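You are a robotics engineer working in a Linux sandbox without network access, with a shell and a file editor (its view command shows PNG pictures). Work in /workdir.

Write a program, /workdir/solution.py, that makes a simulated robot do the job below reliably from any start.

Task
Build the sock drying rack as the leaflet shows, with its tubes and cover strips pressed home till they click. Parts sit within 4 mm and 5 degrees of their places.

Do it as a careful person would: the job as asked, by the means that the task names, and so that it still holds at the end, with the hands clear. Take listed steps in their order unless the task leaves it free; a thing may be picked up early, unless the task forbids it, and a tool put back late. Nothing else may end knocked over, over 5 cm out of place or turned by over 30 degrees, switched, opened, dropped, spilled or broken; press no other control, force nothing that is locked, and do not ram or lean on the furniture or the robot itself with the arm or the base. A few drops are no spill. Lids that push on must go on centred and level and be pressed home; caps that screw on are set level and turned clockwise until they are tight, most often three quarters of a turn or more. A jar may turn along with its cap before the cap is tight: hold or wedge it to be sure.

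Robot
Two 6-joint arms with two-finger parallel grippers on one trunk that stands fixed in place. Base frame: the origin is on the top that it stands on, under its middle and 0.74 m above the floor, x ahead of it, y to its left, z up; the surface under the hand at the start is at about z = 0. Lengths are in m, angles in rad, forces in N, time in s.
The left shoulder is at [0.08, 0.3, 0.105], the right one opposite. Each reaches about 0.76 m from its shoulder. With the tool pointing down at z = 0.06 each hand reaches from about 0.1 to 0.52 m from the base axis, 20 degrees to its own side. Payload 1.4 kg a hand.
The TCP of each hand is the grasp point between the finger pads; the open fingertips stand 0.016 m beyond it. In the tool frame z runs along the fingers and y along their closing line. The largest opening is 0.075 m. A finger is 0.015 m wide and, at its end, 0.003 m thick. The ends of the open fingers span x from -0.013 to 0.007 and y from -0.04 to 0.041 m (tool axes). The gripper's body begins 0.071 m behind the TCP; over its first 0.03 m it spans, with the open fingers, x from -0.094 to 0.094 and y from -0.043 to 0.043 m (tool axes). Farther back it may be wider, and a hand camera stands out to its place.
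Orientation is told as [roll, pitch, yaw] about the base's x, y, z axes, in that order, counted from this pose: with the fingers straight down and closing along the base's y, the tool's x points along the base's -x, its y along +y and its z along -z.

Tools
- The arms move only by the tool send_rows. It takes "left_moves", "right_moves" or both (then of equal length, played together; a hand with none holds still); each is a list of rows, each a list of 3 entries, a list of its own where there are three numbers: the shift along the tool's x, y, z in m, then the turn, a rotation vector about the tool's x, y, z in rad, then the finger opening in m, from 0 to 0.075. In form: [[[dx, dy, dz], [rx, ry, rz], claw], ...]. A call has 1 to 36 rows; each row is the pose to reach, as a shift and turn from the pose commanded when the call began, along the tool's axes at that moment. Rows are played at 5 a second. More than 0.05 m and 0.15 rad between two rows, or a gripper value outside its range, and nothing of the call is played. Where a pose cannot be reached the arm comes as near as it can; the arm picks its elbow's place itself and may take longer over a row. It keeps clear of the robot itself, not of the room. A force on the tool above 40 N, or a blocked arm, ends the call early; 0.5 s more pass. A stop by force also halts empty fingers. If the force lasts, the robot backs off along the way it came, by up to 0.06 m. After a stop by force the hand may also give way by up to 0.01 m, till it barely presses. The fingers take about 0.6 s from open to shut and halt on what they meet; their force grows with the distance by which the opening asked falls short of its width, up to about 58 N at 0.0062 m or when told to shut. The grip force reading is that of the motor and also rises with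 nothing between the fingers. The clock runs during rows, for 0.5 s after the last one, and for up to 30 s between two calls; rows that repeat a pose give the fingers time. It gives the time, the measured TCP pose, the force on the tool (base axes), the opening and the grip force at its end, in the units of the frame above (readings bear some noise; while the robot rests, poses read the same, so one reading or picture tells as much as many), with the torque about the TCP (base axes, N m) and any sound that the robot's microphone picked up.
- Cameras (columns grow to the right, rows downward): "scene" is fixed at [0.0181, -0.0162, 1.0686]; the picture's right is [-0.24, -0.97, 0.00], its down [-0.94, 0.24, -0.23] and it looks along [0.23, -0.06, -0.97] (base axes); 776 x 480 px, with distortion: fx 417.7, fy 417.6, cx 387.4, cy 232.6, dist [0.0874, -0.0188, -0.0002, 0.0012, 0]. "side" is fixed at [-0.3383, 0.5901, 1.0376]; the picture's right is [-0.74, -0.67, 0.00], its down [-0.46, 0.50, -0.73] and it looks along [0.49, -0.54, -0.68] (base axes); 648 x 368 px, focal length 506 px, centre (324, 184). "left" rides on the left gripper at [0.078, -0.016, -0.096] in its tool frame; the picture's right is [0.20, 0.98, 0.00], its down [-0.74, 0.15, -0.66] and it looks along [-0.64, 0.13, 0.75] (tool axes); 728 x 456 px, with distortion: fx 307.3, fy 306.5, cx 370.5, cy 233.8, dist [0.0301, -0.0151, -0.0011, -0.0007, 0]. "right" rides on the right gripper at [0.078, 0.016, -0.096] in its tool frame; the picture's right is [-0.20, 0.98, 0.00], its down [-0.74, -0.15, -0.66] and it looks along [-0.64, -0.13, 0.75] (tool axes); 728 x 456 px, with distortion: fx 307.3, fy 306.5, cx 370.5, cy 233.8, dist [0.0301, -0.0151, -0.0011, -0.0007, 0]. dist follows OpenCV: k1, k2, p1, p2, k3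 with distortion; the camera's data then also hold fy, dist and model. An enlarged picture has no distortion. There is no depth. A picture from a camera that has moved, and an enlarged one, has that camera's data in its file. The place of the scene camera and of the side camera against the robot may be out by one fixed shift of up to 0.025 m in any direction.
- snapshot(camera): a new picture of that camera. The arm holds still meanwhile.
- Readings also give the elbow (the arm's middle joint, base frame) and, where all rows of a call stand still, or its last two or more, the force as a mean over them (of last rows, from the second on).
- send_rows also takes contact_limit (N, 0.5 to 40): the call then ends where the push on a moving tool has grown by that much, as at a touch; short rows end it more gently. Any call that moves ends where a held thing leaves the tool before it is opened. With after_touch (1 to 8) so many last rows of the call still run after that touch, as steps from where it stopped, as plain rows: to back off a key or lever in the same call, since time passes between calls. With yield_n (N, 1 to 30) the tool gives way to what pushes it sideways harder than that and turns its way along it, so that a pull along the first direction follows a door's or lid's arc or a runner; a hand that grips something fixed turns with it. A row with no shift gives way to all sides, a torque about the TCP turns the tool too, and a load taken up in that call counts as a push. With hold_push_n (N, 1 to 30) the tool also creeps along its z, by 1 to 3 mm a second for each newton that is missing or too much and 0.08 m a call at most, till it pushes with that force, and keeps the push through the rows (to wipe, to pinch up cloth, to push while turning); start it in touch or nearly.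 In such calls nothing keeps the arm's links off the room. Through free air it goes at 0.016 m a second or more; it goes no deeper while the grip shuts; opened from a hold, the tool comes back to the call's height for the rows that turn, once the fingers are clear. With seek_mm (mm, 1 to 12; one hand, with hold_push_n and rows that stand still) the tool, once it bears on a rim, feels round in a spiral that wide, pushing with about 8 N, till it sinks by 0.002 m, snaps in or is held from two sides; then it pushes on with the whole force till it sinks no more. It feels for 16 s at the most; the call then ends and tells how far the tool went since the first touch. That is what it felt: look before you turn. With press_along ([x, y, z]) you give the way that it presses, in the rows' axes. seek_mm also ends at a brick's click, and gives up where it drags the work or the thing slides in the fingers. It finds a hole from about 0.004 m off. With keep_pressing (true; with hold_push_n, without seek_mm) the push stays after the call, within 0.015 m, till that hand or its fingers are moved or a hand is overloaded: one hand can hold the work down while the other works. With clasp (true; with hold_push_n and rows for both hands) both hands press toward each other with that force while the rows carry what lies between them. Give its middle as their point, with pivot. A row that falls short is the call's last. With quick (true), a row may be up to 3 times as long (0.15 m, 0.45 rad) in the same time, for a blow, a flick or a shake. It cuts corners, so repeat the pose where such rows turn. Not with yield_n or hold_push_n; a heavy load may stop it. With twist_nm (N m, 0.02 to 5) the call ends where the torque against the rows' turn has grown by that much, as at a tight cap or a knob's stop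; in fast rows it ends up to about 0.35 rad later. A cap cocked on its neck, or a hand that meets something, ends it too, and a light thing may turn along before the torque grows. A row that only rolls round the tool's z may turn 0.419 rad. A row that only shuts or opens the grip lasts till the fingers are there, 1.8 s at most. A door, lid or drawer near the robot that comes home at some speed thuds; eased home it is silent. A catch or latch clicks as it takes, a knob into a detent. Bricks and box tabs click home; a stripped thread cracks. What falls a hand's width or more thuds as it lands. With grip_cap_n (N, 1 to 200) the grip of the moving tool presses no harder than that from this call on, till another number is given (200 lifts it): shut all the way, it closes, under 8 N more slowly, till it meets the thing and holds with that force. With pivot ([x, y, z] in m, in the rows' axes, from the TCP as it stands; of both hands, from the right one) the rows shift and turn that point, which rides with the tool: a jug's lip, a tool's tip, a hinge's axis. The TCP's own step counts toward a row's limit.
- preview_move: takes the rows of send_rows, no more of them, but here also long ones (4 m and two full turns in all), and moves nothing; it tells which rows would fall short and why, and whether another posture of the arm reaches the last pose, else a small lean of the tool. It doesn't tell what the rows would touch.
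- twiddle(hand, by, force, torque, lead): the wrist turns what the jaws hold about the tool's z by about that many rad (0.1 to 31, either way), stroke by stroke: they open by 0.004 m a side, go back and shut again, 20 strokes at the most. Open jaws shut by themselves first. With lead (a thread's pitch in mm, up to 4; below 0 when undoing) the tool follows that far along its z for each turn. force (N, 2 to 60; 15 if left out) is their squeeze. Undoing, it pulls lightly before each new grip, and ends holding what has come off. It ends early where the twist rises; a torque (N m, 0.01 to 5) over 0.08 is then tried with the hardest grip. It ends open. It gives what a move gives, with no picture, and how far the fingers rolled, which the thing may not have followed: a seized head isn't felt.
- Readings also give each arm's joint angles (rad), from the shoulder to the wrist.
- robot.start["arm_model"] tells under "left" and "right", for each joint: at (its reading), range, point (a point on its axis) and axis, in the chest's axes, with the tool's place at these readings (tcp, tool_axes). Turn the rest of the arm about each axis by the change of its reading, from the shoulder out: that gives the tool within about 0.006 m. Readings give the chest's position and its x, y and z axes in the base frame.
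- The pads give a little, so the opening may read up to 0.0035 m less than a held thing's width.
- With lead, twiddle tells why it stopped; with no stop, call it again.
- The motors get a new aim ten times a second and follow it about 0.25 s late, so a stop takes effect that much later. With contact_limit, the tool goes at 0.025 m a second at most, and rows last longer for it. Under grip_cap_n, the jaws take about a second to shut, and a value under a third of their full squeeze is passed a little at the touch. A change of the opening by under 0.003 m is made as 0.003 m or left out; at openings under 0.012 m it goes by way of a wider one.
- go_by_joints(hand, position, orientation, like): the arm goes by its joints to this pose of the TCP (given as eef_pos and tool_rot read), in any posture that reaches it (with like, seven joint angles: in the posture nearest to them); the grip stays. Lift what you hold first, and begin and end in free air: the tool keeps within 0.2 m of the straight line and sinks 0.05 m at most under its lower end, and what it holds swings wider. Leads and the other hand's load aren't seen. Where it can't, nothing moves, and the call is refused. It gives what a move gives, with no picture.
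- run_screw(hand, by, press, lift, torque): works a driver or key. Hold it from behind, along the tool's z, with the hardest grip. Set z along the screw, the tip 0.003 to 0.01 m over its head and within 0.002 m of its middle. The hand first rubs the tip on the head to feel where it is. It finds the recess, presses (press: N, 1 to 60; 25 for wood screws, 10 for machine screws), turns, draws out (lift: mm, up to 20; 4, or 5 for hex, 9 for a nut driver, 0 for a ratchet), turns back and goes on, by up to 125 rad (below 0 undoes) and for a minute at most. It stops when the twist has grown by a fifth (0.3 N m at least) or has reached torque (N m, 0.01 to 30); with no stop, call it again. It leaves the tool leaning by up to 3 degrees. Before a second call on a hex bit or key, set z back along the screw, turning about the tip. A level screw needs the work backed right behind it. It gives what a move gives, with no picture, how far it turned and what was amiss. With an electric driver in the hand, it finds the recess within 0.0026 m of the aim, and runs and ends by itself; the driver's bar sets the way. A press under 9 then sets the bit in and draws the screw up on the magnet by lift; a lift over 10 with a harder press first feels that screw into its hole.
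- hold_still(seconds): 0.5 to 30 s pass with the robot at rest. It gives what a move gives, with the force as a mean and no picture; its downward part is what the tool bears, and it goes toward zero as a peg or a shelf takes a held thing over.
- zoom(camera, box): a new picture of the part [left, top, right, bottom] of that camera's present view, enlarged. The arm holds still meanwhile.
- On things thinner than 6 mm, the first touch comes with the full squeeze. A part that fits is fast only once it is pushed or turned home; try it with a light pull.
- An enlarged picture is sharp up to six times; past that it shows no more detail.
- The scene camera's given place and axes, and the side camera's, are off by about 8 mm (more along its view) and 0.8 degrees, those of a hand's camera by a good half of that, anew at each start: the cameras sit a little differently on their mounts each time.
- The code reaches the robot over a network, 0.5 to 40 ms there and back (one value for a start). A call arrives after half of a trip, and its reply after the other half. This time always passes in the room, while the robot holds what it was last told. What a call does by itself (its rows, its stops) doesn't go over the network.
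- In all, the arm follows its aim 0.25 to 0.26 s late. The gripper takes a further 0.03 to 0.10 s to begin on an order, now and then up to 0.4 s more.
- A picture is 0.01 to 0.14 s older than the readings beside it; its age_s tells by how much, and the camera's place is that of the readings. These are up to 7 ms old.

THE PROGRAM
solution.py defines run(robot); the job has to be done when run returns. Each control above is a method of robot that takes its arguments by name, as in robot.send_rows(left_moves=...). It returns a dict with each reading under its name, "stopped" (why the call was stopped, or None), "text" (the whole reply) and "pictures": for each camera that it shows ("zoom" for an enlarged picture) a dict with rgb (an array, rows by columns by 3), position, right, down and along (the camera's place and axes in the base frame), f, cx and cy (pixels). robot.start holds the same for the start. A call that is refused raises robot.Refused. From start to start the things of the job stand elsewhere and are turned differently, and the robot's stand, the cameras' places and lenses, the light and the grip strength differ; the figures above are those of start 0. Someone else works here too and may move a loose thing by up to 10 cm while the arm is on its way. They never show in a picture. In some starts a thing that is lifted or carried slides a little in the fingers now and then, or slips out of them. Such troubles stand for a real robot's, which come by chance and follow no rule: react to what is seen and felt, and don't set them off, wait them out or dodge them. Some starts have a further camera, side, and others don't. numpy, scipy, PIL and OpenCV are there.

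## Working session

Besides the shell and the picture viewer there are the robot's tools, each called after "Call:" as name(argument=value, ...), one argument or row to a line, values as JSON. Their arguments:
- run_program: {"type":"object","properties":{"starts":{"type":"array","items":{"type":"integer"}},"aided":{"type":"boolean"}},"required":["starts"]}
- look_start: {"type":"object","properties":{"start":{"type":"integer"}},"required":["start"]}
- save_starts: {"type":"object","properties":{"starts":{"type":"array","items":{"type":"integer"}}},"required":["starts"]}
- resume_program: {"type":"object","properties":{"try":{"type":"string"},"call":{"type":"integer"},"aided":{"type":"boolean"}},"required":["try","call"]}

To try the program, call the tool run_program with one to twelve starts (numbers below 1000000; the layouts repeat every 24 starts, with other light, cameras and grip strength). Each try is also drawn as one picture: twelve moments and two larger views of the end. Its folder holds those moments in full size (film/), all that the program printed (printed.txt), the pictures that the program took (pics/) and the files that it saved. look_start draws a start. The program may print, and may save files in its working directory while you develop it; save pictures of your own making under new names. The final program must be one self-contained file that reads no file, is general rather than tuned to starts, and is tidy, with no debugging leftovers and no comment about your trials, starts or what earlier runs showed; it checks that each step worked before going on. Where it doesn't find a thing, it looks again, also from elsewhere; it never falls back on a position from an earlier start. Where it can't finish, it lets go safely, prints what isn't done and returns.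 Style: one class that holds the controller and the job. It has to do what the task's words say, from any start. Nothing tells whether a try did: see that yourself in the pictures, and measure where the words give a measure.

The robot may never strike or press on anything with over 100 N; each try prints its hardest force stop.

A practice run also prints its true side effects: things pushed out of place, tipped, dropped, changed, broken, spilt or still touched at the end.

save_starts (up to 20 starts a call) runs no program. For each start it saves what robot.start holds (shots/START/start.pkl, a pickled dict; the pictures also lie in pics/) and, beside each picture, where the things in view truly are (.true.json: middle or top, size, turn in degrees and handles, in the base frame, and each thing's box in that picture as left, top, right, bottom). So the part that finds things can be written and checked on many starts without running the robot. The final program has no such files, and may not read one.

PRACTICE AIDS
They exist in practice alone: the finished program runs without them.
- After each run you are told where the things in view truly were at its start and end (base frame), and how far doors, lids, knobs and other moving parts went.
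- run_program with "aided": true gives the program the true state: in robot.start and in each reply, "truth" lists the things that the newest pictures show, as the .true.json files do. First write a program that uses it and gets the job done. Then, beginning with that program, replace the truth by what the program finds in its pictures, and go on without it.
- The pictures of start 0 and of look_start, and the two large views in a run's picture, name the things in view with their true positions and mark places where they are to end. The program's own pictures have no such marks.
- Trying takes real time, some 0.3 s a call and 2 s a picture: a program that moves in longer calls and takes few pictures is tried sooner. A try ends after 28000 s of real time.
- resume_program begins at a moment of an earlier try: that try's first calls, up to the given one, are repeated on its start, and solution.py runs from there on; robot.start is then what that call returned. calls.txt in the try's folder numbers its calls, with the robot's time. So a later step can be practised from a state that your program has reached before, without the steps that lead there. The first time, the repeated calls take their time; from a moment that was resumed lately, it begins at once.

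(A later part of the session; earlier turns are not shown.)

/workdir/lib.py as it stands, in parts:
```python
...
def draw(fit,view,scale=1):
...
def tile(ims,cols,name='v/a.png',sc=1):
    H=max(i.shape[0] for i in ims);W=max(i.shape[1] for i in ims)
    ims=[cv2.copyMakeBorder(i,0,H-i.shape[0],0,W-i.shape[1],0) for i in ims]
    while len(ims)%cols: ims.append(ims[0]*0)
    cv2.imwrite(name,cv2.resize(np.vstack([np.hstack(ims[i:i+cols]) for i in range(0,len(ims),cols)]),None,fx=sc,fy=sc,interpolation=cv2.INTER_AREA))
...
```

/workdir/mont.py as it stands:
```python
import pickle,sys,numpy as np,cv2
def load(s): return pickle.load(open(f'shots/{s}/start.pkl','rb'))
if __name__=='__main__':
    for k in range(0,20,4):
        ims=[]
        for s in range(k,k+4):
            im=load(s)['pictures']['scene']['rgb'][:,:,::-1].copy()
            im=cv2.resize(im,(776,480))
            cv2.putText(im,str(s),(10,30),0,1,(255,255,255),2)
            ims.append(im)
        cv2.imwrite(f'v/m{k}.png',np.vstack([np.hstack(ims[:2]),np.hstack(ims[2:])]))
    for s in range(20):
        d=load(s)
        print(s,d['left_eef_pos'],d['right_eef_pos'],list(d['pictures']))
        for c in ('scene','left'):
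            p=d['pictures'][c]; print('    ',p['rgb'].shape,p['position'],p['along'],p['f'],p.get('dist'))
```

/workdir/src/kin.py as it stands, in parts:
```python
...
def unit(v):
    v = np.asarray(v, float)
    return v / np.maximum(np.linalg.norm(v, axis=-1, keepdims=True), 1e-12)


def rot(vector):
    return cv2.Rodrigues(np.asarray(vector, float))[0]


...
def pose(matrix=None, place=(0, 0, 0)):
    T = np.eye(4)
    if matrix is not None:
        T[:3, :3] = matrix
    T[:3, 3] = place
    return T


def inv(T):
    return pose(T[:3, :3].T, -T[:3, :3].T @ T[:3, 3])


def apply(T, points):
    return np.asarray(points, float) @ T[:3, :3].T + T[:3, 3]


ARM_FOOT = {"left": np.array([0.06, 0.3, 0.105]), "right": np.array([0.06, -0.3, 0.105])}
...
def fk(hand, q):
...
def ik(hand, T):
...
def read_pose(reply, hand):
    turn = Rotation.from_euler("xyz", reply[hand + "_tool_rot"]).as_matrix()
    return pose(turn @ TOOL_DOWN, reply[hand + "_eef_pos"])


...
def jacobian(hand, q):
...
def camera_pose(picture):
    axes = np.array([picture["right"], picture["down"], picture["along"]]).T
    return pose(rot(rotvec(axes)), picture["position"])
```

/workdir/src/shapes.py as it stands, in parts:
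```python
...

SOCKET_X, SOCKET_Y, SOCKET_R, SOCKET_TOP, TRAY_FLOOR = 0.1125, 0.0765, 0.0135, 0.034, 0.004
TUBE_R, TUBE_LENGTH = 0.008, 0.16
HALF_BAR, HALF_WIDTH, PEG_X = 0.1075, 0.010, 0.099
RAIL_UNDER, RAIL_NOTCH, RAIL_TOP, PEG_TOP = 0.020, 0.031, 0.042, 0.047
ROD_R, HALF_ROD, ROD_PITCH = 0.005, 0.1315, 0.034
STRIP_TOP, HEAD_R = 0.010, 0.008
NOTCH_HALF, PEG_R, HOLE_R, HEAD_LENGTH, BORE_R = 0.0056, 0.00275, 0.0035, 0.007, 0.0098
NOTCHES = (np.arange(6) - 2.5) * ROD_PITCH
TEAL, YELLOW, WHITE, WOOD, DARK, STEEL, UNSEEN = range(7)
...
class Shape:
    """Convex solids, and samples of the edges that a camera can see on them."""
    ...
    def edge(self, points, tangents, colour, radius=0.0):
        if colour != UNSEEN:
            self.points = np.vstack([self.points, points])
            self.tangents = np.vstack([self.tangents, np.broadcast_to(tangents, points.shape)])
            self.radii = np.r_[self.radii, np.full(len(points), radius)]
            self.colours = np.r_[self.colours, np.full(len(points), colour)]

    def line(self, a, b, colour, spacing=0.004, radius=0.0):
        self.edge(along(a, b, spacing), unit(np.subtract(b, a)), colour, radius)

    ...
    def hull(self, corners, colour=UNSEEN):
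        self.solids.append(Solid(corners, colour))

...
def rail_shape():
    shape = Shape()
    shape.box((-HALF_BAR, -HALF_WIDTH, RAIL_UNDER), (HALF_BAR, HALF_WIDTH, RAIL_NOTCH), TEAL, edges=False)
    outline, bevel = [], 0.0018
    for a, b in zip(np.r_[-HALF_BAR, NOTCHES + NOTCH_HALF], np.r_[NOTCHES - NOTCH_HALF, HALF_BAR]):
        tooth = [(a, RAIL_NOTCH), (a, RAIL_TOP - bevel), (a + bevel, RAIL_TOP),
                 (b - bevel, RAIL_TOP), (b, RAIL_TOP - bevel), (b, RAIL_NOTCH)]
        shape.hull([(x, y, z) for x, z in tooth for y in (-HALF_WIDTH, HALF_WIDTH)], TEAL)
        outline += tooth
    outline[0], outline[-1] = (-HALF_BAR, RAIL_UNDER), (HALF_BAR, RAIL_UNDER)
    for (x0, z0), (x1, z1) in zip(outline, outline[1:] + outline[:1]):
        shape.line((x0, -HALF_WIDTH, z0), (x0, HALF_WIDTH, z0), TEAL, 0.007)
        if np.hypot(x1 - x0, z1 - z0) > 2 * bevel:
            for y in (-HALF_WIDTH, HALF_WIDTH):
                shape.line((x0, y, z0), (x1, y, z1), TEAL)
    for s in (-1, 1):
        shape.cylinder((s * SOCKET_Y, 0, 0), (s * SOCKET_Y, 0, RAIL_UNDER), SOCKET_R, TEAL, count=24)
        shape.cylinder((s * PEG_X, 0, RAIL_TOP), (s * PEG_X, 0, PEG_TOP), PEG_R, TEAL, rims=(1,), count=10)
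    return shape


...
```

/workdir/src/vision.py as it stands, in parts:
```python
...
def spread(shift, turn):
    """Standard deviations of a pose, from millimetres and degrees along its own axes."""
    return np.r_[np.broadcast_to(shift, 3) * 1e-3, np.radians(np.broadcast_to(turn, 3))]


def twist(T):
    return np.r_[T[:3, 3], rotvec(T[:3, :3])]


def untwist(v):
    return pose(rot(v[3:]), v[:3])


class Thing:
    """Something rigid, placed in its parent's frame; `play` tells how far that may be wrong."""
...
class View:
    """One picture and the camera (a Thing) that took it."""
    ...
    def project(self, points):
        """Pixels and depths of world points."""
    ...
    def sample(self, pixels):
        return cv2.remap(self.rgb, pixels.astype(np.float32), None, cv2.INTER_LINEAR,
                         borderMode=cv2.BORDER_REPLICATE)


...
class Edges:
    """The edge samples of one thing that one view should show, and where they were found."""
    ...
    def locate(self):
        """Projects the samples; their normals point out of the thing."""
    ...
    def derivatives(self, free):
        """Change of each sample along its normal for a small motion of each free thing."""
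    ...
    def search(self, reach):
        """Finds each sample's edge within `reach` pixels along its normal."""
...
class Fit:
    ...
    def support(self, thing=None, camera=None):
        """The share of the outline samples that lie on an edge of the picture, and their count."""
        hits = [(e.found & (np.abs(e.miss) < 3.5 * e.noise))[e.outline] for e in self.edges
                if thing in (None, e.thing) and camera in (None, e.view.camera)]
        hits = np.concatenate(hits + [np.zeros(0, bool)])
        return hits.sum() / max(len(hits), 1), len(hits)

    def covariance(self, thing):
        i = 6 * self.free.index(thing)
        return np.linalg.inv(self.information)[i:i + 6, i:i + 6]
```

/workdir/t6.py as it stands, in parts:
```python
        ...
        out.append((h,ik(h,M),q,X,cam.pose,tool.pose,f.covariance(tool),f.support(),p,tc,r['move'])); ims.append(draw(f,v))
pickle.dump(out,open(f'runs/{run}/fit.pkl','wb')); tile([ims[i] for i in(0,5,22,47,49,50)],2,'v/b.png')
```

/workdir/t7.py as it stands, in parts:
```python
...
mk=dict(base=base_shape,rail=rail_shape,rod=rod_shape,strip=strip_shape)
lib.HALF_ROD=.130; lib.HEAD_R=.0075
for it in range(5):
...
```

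```bash
cd /workdir; python3 - <<'E'
s=open('src/shapes.py').read()
s=s.replace("0.1125, 0.0765, 0.0135, 0.034, 0.004","0.112, 0.076, 0.014, 0.0333, 0.006").replace("0.020, 0.031, 0.042, 0.047","0.016, 0.027, 0.0382, 0.0452")
s=s.replace("0.005, 0.1315, 0.034","0.005, 0.131, 0.034").replace("0.010, 0.008","0.010, 0.0074").replace("0.0056, 0.00275, 0.0035, 0.007, 0.0098","0.0056, 0.0028, 0.0035, 0.0063, 0.0088")
s=s.replace("RAIL_UNDER), SOCKET_R, TEAL","RAIL_UNDER), 0.0135, TEAL")
open('src/shapes.py','w').write(s)
E
sed -i 's/(0,5,22,47,49,50)/(0,5,22,-3,-2,-1)/' t6.py; sed -i 's/lib.HALF_ROD=.130; lib.HEAD_R=.0075//' t7.py
for r in 007_start17 007_start7; do python3 t6.py $r >/dev/null; python3 t7.py $r | tail -2 | head -1; done
cat > t8.py <<'E'
from lib import *
def frames(h,q):
    T=pose(rot([0,0,q[0]]),ARM_FOOT[h]);o=[T]
    for ax,off,a in zip(([0,1,0],[0,1,0],[0,1,0],[1,0,0],[0,0,1]),([.02,0,0],[0,0,.264],[-.06,0,.245],[0,0,.0741],[0,0,0]),q[1:]):
        T=T@pose(rot(np.array(ax)*a),off);o.append(T)
    return o
def grav(h,q):
    Fs=frames(h,q);ms=[(1,1.47,[0,0,.13]),(2,.98,[-.054,0,.12]),(3,.47,[-.0,0,.055]),(4,.4,[0,0,.0]),(5,.6,[0.003,0,.07])]
    ax=([0,0,1],[0,1,0],[0,1,0],[0,1,0],[1,0,0],[0,0,1])
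    return np.array([sum(np.cross(apply(Fs[k],c)-Fs[j][:3,3],[0,0,-9.81*m])@(Fs[j][:3,:3]@ax[j]) for k,m,c in ms if k>=j) for j in range(6)])
def adj(X):
    R=X[:3,:3];p=X[:3,3];A=np.zeros((6,6));A[:3,:3]=R;A[3:,3:]=R;A[:3,3:]=np.cross(p,R.T).T;return A
if __name__=='__main__':
 for run in('007_start17','007_start7'):
  F=pickle.load(open(f'runs/{run}/fit2.pkl','rb'))
  for hand in('left','right'):
    print(run,hand)
    for use in(['off','eye'],['off','eye','grav'],['off','eye','grav','foot'],['off','eye','grav','sg'],['off','eye','grav','dir'],['off','eye','grav','scale'],['off','eye','grav','sg','dir','foot']):
        A=[];B=[];Ws=[]
        for h,q,qc,X,C,T,cov,sup,p,tc,mv in F:
            if h!=hand: continue
            M=fk(h,q);J=jacobian(h,q);R=M[:3,:3];J=np.vstack([R.T@J[:3],R.T@J[3:]]);g=grav(h,q)
            f=dict(off=(J,.03),eye=(adj(X),spread(4,.5)),grav=(J*g,.01),foot=(adj(inv(M)@pose(None,ARM_FOOT[h])),spread(2,.3)),sg=(J*np.tanh(g/.03),.01),dir=(J*np.sign(q-qc),.01),scale=(J*(q-[0,0,1.5,1,0,0]),.02))
            A.append(np.hstack([f[u][0] for u in use]));B.append(twist(inv(M)@T));Ws.append(np.linalg.inv(cov+np.diag(spread(.3,.08)**2)))
        pr=np.concatenate([np.broadcast_to(f[u][1],6) for u in use])
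        x=np.linalg.solve(sum(a.T@w@a for a,w in zip(A,Ws))+np.diag(pr**-2.),sum(a.T@w@b for a,w,b in zip(A,Ws,B)))
        r=np.array([b-a@x for a,b in zip(A,B)]);print('  ',len(r),use[2:],(r.std(0)*1000).round(1),round(np.mean([e@w@e for e,w in zip(r,Ws)]),1),(x[-6:]*1000).round(1))
    print((x*1000).reshape(-1,6).round(1))
E
python3 t8.py
```

```text
0.5606254893615645 {'SOCKET_X': 112.18, 'SOCKET_Y': 76.07, 'SOCKET_R': 13.99, 'SOCKET_TOP': 32.81, 'TRAY_FLOOR': 5.41, 'HALF_BAR': 107.5, 'HALF_WIDTH': 9.9, 'PEG_X': 99.12, 'RAIL_UNDER': 16.32, 'RAIL_NOTCH': 27.4, 'RAIL_TOP': 38.61, 'PEG_TOP': 45.34, 'ROD_R': 4.79, 'HALF_ROD': 131.38, 'STRIP_TOP': 9.45, 'NOTCH_HALF': 5.65, 'PEG_R': 2.68, 'HOLE_R': 3.5, 'HEAD_LENGTH': 6.48, 'BORE_R': 8.34, 'HEAD_R': 6.88}
0.47898859466866295 {'SOCKET_X': 112.12, 'SOCKET_Y': 76.07, 'SOCKET_R': 14.02, 'SOCKET_TOP': 33.09, 'TRAY_FLOOR': 5.56, 'HALF_BAR': 107.5, 'HALF_WIDTH': 9.89, 'PEG_X': 99.08, 'RAIL_UNDER': 16.4, 'RAIL_NOTCH': 27.59, 'RAIL_TOP': 38.73, 'PEG_TOP': 45.86, 'ROD_R': 4.91, 'HALF_ROD': 131.12, 'STRIP_TOP': 9.65, 'NOTCH_HALF': 5.61, 'PEG_R': 2.9, 'HOLE_R': 3.47, 'HEAD_LENGTH': 6.39, 'BORE_R': 8.51, 'HEAD_R': 7.47}
007_start17 left
   15 [] [4.  2.7 0.9 4.4 4.1 2.9] 159.6 [-0.9 -4.9  4.2  9.7 10.3 -1.4]
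   15 ['grav'] [3.8 2.4 0.5 5.1 4.9 2.8] 124.6 [ 0.  -1.1  7.6 17.   1.6  1.6]
   15 ['grav', 'foot'] [1.8 0.9 0.4 2.6 2.7 2.7] 27.7 [13.7 -2.  -6.9 -2.8 -4.  -0.3]
   15 ['grav', 'sg'] [3.6 2.4 0.6 5.7 5.  2.8] 119.9 [ 0.   2.3 -6.   4.9  5.1  2.1]
   15 ['grav', 'dir'] [3.8 2.1 0.6 4.2 4.7 1.9] 111.0 [3.2 2.5 0.8 0.  2.7 0.6]
   15 ['grav', 'scale'] [2.8 1.2 0.7 4.7 4.7 6. ] 77.9 [-17.6  -8.7  -2.1  33.2   0.9  -0.1]
   15 ['grav', 'sg', 'dir', 'foot'] [1.6 0.8 0.2 2.8 2.1 1.4] 16.7 [13.5 -1.7 -6.3 -3.1 -6.3 -0.3]
[[-10.6 -17.7  30.6  33.5 -28.9 -47.6]
 [ -1.4  -0.6  -0.2  10.9   6.    0.7]
 [  0.    1.3  -3.5   5.7 -32.8   0. ]
 [  0.   -2.    3.4   4.2   6.6   1.3]
 [  1.8   0.9   0.1   0.5   2.1   1.3]
 [ 13.5  -1.7  -6.3  -3.1  -6.3  -0.3]]
007_start17 right
   27 [] [1.3 1.5 0.5 5.8 6.9 3.9] 54.9 [ 5.2  4.9 -5.8 -3.9  2.2  0.3]
   27 ['grav'] [1.1 0.9 0.6 3.7 6.1 4.4] 32.8 [ 0.   1.1  2.2 14.7  7.5 -6.9]
   27 ['grav', 'foot'] [0.5 0.4 0.3 1.8 1.3 2.4] 8.1 [  2.5  -0.9  -2.2  -2.7 -18.4  -0.3]
   27 ['grav', 'sg'] [1.1 0.9 0.6 3.6 6.  4.4] 32.4 [ 0.  -0.2 -1.2  0.2 -0.2 -4.7]
   27 ['grav', 'dir'] [1.1 0.8 0.5 3.7 6.  4.3] 29.4 [ 1.3  1.4  0.4 -0.3 -0.4  0.8]
   27 ['grav', 'scale'] [1.  0.8 0.5 3.7 5.5 4.8] 28.8 [ -2.2 -21.1  -3.4   8.1  -6.1   1.6]
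   27 ['grav', 'sg', 'dir', 'foot'] [0.3 0.3 0.3 1.2 0.9 1.3] 3.3 [  2.4  -1.2  -2.4  -2.3 -20.1  -0.3]
[[ -8.2   7.6  -3.4   5.5 -38.9 -33.8]
 [  3.8   4.4  -4.2  -4.5   5.6  -3. ]
 [  0.    0.6   0.5   6.6  15.2  -0.1]
 [  0.    0.8  -0.4   0.9   1.   -4.2]
 [  2.1   0.4   0.1   0.7   0.3   1.8]
 [  2.4  -1.2  -2.4  -2.3 -20.1  -0.3]]
007_start7 left
   25 [] [1.4 0.9 0.7 5.  3.  3.3] 31.1 [ 1.3  5.8 -1.5  0.1 -9.1 -3.8]
   25 ['grav'] [1.3 0.8 0.6 4.5 3.  3. ] 25.4 [ 0.   1.4  2.5  7.  13.8  0.7]
   25 ['grav', 'foot'] [0.9 0.4 0.3 2.  1.5 2.8] 11.4 [-0.7  1.4 -2.   2.8 -9.9  0.2]
   25 ['grav', 'sg'] [1.  0.8 0.6 4.1 3.2 3.1] 21.0 [ 0.  -1.1  0.4  3.7  5.   1.4]
   25 ['grav', 'dir'] [0.9 0.6 0.6 4.1 2.9 1.5] 14.2 [ 2.5 -1.2  1.7  1.2  0.6  1.2]
   25 ['grav', 'scale'] [1.2 0.6 0.5 4.3 3.  2.4] 21.2 [  5.  -20.4  -4.8   1.1  -6.5  -1.1]
   25 ['grav', 'sg', 'dir', 'foot'] [0.5 0.2 0.2 1.1 1.7 1. ] 2.3 [ -0.2   0.5  -1.7   1.7 -11.7   0.2]
[[  7.8   0.    3.8  -8.1  27.4  11.1]
 [  1.2   4.5  -0.2   0.6  -7.1  -5.7]
 [  0.    0.9   0.7   4.2   3.1   0.1]
 [  0.    0.    0.4   1.8   2.2   1.8]
 [  2.4   0.9   0.6   0.8   1.2   1.4]
 [ -0.2   0.5  -1.7   1.7 -11.7   0.2]]
007_start7 right
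   24 [] [1.4 1.1 1.2 3.7 5.  3.5] 50.3 [ 7.1 -2.7 -2.8  0.   2.7  1.3]
   24 ['grav'] [1.1 0.9 0.8 3.2 3.7 3.1] 28.4 [ 0.   3.  -1.1 12.5  2.2  1.9]
   24 ['grav', 'foot'] [0.6 0.5 0.3 1.9 1.7 2.9] 10.9 [ -1.5  -2.6  -0.6  -3.3 -12.1  -0.1]
   24 ['grav', 'sg'] [1.1 0.9 0.7 3.2 3.7 3.1] 26.7 [ 0.  -1.6  2.5  2.4  2.3  3.7]
   24 ['grav', 'dir'] [1.  0.9 0.8 2.8 3.3 1.4] 21.4 [ 1.7  1.8 -0.6  0.2  0.4  1.8]
   24 ['grav', 'scale'] [1.  0.7 0.7 3.5 3.3 3.1] 24.3 [  2.7 -29.9  -8.5  -8.    3.3  -1. ]
   24 ['grav', 'sg', 'dir', 'foot'] [0.3 0.2 0.2 1.2 1.  0.9] 2.4 [ -2.2  -2.7   0.1  -2.7 -12.7  -0.2]
[[ -5.   10.   -0.7 -11.5 -17.6  57.5]
 [  7.1  -4.8  -1.2   0.5   1.4   1.8]
 [  0.    0.7  -0.5   4.6   5.6   0.1]
 [  0.    1.1  -0.1   2.1   1.4   0.9]
 [  2.5   0.8   0.3   0.8   1.1   1.5]
 [ -2.2  -2.7   0.1  -2.7 -12.7  -0.2]]
```

```bash
cd /workdir
sed -i 's/0.016, 0.027, 0.0382, 0.0452/0.0168, 0.0278, 0.039, 0.046/' src/shapes.py
cat > t9.py <<'E'
from lib import *
eyes={('007_start17','right'):[3.8,4.4,-4.2,-4.5,5.6,-3],('007_start7','left'):[1.2,4.5,-.2,.6,-7.1,-5.7],('007_start7','right'):[7.1,-4.8,-1.2,.5,1.4,1.8]}
ims=[]
for (run,h),e in eyes.items():
    F=[r for r in pickle.load(open(f'runs/{run}/fit.pkl','rb')) if r[0]==h]
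    p=dict(F[0][8]);p['rgb']=np.mean([r[8]['rgb'] for r in F],0); X=F[0][3]@untwist(np.array(e)/1000)
    v=View(p,Thing('c',None,X),F[0][9]); S=5000
    for s in(-1,1):
        x,z=np.meshgrid(np.arange(-.07,.02,1/S),np.arange(-.06,.025,1/S))
        o=np.clip(v.sample(v.project(np.stack([x,x*0+s*.0375,z],-1))[0])*300,0,255).astype(np.uint8)
        for k in range(-7,3): cv2.line(o,(int((k/100+.07)*S),0),(int((k/100+.07)*S),999),(0,255,0) if k else (0,0,255))
        for k in range(-6,3): cv2.line(o,(0,int((k/100+.06)*S)),(999,int((k/100+.06)*S)),(0,255,0) if k else (0,0,255))
        ims.append(o)
    y,z=np.meshgrid(np.r_[np.arange(-.08,-.03,1/S),np.arange(.03,.08,1/S)],np.arange(-.06,.025,1/S))
    o=np.clip(v.sample(v.project(np.stack([y*0+.005,y,z],-1))[0])*300,0,255).astype(np.uint8)
    for k in range(10): cv2.line(o,(k*50,0),(k*50,999),(0,255,0))
    for k in range(-6,3): cv2.line(o,(0,int((k/100+.06)*S)),(999,int((k/100+.06)*S)),(0,255,0) if k else (0,0,255))
    ims.append(o)
tile(ims,3)
E
python3 t9.py
```

```text
(no output)
```

View /workdir/v/a.png

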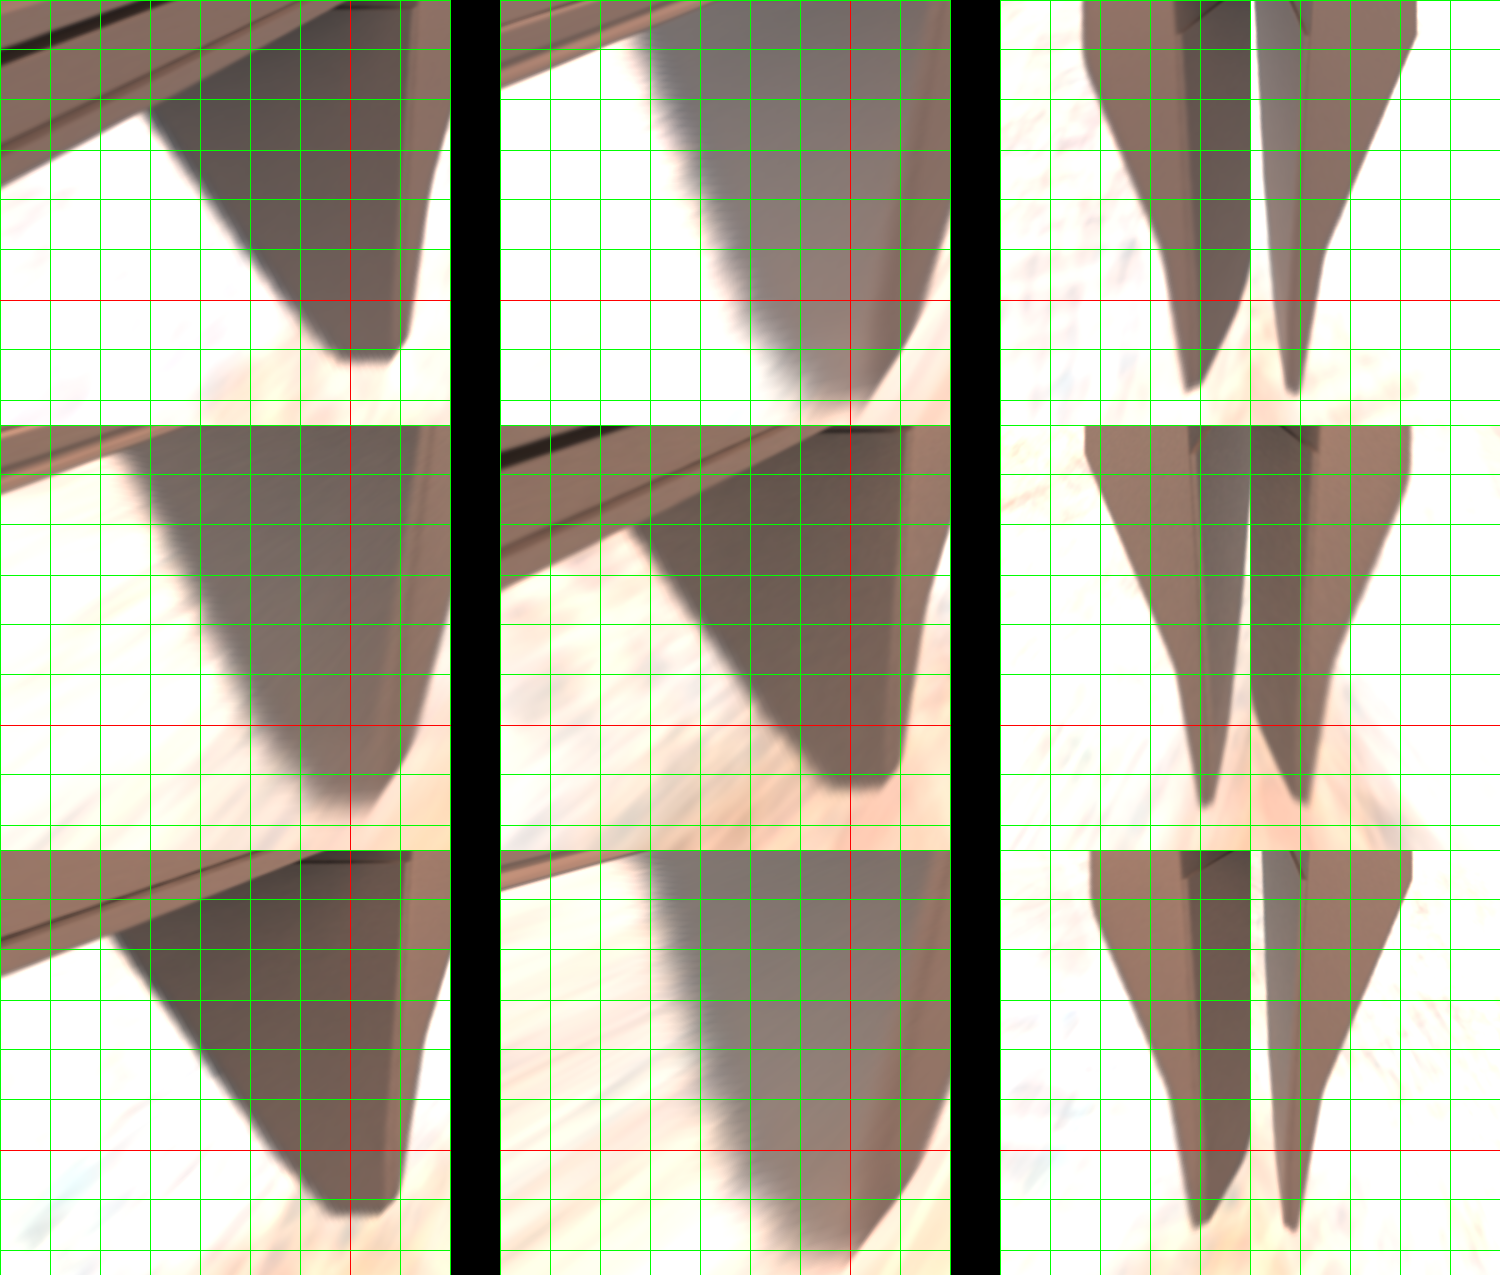

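```bash
cd /workdir; cat > t10.py <<'E'
from lib import *
from mont import load
_k=Edges.keep
def keep(self,w):
    if not hasattr(self,'idx'): self.idx=np.arange(len(self.points))
    self.idx=self.idx[w]; _k(self,w)
Edges.keep=keep
P=np.array([[-.040,.003,-.034],[-.016,.001,.002],[-.005,0,.016],[.005,0,.016],[.006,.003,.015],[.007,.008,-.01],[.008,.025,-.048]])
def mk(P,s):
    sh=Shape();Q=P*[1,s,1]
    sh.hull(np.vstack([Q[1:6],[[.007,s*.001,-.01],[-.024,s*.002,-.01],[-.024,s*.007,-.01]]]),DARK)
    sh.hull(np.vstack([Q[[0,5,6]],[[.007,s*.001,-.01],Q[0]*.33+Q[1]*.67,[.009,s*.004,-.06],[-.055,s*.004,-.056],[-.055,s*.02,-.056],[.008,s*.025,-.06]]]),DARK)
    for i,n in enumerate((14,8,4,2,12,14)):
        sh.edge(Q[i]+(np.arange(n)[:,None]+.5)/n*(Q[i+1]-Q[i]),unit(Q[i+1]-Q[i]),DARK)
    return sh
items=[]
for s in range(24):
    d=load(s)
    for h in('left','right'):
        p=d['pictures'][h];X=inv(read_pose(d,h))@camera_pose(p);c=Thing('c',None,X.copy(),None,spread(3,.4))
        items.append((s,h,X,c,View(p,c,[125,93,62]),[Thing('f',None,pose(None,[0,k*.0375,0])) for k in(-1,1)]))
for it in range(14):
    S={k:mk(P,k) for k in(-1,1)};D={k:[mk(P+1e-7*np.eye(P.size)[i].reshape(-1,3),k).points-S[k].points for i in range(P.size)] for k in(-1,1)}
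    H=np.eye(P.size)/.001**2;g=np.zeros(P.size);ims=[];errs=[];sup=[]
    for s,h,X,c,v,fs in items:
        for f,k in zip(fs,(-1,1)): f.shape=S[k];f.k=k
        c.local=X.copy();F=Fit([v],fs,[c],fs);errs.append(twist(inv(X)@c.local));sup.append(F.support())
        A=np.zeros((6+P.size,)*2);b=np.zeros(len(A));A[:6,:6]=np.diag(c.play**-2);b[:6]=-errs[-1]/c.play**2
        for e in F.edges:
            e.locate();e.search(e.noise*12);Jo=e.derivatives([e.thing])[:,:3]
            J=np.c_[e.derivatives([c]),np.array([np.sum(Jo*d[e.idx],1)/1e-7 for d in D[e.thing.k]]).T];w=.2*e.found/e.noise**2/(1+(e.miss/e.noise/4)**2)**2
            A+=(J.T*w)@J;b+=J.T@(w*e.miss)
        K=A[6:,:6]@np.linalg.inv(A[:6,:6]);H+=A[6:,6:]-K@A[:6,6:];g+=b[6:]-K@b[:6]
        if it==13 and s in(7,17,3): ims.append(draw(F,v)); print(s,h,errs[-1]*1000,np.sqrt(np.diag(F.covariance(c)))*1000)
    P=P+np.linalg.solve(H,g).reshape(-1,3)
print(np.mean(errs,0)*1000,np.std(errs,0)*1000,np.mean(sup,0),np.min(sup,0));print((P*1000).round(1));tile(ims,2,sc=.8)
E
python3 t10.py
```

```text
3 left [-0.523 -0.487 -4.535  3.448  2.176  3.779] [0.716 0.448 0.289 3.769 4.857 2.283]
3 right [-0.699  0.93   6.8    6.237  4.772  3.021] [0.7   0.405 0.267 3.71  5.103 2.278]
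7 left [ 0.069  3.392  1.267  0.996 -2.298 -8.125] [0.755 0.41  0.28  3.713 5.251 2.488]
7 right [ 6.212 -3.617 -0.23   2.578  4.256  5.988] [0.733 0.508 0.329 4.355 5.146 2.567]
17 left [-0.723 -3.303  3.201  7.06  -0.067  2.49 ] [0.684 0.427 0.307 3.903 4.797 2.487]
17 right [ 4.644  5.865 -2.537 -3.917  3.818  0.351] [0.769 0.494 0.309 4.06  5.322 2.314]
[ 0.004 -0.017  0.231 -0.088  1.232  1.007] [2.373 2.514 4.324 3.623 2.33  4.534] [  0.863 103.021] [  0.388 103.   ]
[[-43.3   0.9 -31.7]
 [-15.5  -0.9  -0.9]
 [ -3.4  -0.9  12.7]
 [  6.5  -0.8  13. ]
 [  7.5   1.6  12.9]
 [  7.7   6.3 -14.1]
 [  8.   20.9 -50. ]]
```

```bash
cd /workdir
cat > t3.py <<'E'
from lib import *
for run in('007_start17','007_start7'):
    L=pickle.load(open(f'runs/{run}/log.pkl','rb'))
    E=[];U=[]
    for h,q,s in L:
        if h=='scene': continue
        r=s['move'];m=ik(h,read_pose(r,h));E.append(m-q);U.append(jacobian(h,m).T@np.r_[r[h+'_mean force'],r[h+'_ft_torque']])
    E=np.array(E);U=np.array(U)
    for j in range(6): print(j,np.polyfit(E[:,j],U[:,j],1),np.corrcoef(E[:,j],U[:,j])[0,1].round(2),(np.percentile(E[:,j],[5,25,75,95])*1000).round(1))
print(r['text'])
from mont import load
ims=[]
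for s in (0,2,5,9,13,16,18,20,23):
    p=load(s)['pictures']['scene'];v=View(p,Thing('c',None,camera_pose(p)),[125,93,62])
    y,x=np.meshgrid(np.arange(.85,-.95,-.0035),np.arange(1.0,-.2,-.0035))
    o=np.clip(v.sample(v.project(np.stack([x,y,x*0],-1))[0])*[150,115,85],0,255).astype(np.uint8)[...,::-1].copy()
    for k in range(-2,10,2): cv2.line(o,(0,int((1-k/10)/.0035)),(999,int((1-k/10)/.0035)),(0,255,0) if k else (0,0,255))
    cv2.line(o,(int(.85/.0035),0),(int(.85/.0035),999),(0,0,255)); ims.append(o)
tile(ims,3)
E
python3 t3.py
```

```text
0 [19.545  0.052] 0.26 [-9.4 -5.6  5.4  9.3]
1 [-17.804   0.125] -0.62 [-20.  -14.   15.8  25.6]
2 [68.99  -0.061] 0.96 [-18.8 -15.8  20.4  25. ]
3 [-28.878   0.043] -0.65 [-21.5 -17.5  19.2  22.3]
4 [-0.947 -0.008] -0.12 [-21.9 -19.4  18.3  21.8]
5 [ 1.264 -0.018] 0.11 [-18.1 -13.9  14.2  16.3]
0 [36.197  0.08 ] 0.46 [-6.9 -3.6  5.8  8.6]
1 [-14.082   0.01 ] -0.46 [-16.9 -14.   15.4  23.7]
2 [62.172  0.052] 0.95 [-18.  -16.8  20.5  25.3]
3 [-24.387  -0.019] -0.62 [-21.2 -16.6  18.3  23.9]
4 [-1.398  0.003] -0.16 [-21.3 -16.3  16.4  20.2]
5 [ 2.603 -0.018] 0.22 [-17.1 -13.3  13.   15.9]
time: 236.6
left_eef_pos: [0.1564, 0.5507, 0.3804]
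left_tool_rot: [0.0, -0.949, 1.213]
left_ft_force: [0.2, -1.1, -0.4]
left_mean force: [0.48, -0.1, -0.66]
left_ft_torque: [0.05, 0.0, 0.06]
left_finger_gap: 0.0751
left_grasp_force: 0.3
left_joint angles: [-1.199, -0.295, 0.0, 1.201, 1.286, 1.581, 0.009]
left_elbow: [0.0388, 0.247, 0.3581]
right_eef_pos: [0.2599, -0.349, 0.1279]
right_tool_rot: [0.225, 0.118, -0.541]
right_ft_force: [-3.5, 2.5, -1.9]
right_mean force: [-2.8, 2.15, -2.43]
right_ft_torque: [-0.09, -0.04, 0.04]
right_finger_gap: 0.0751
right_grasp_force: 0.1
right_joint angles: [-0.449, -0.017, 0.0, 1.874, 1.381, 1.335, 0.094]
right_elbow: [0.074, -0.307, 0.369]
chest position: [-0.0002, 0.0001, 0.1049]
chest axes: [[1.0, 0.0, 0.0], [0.0, 1.0, 0.0], [0.0, 0.0, 1.0]]
```

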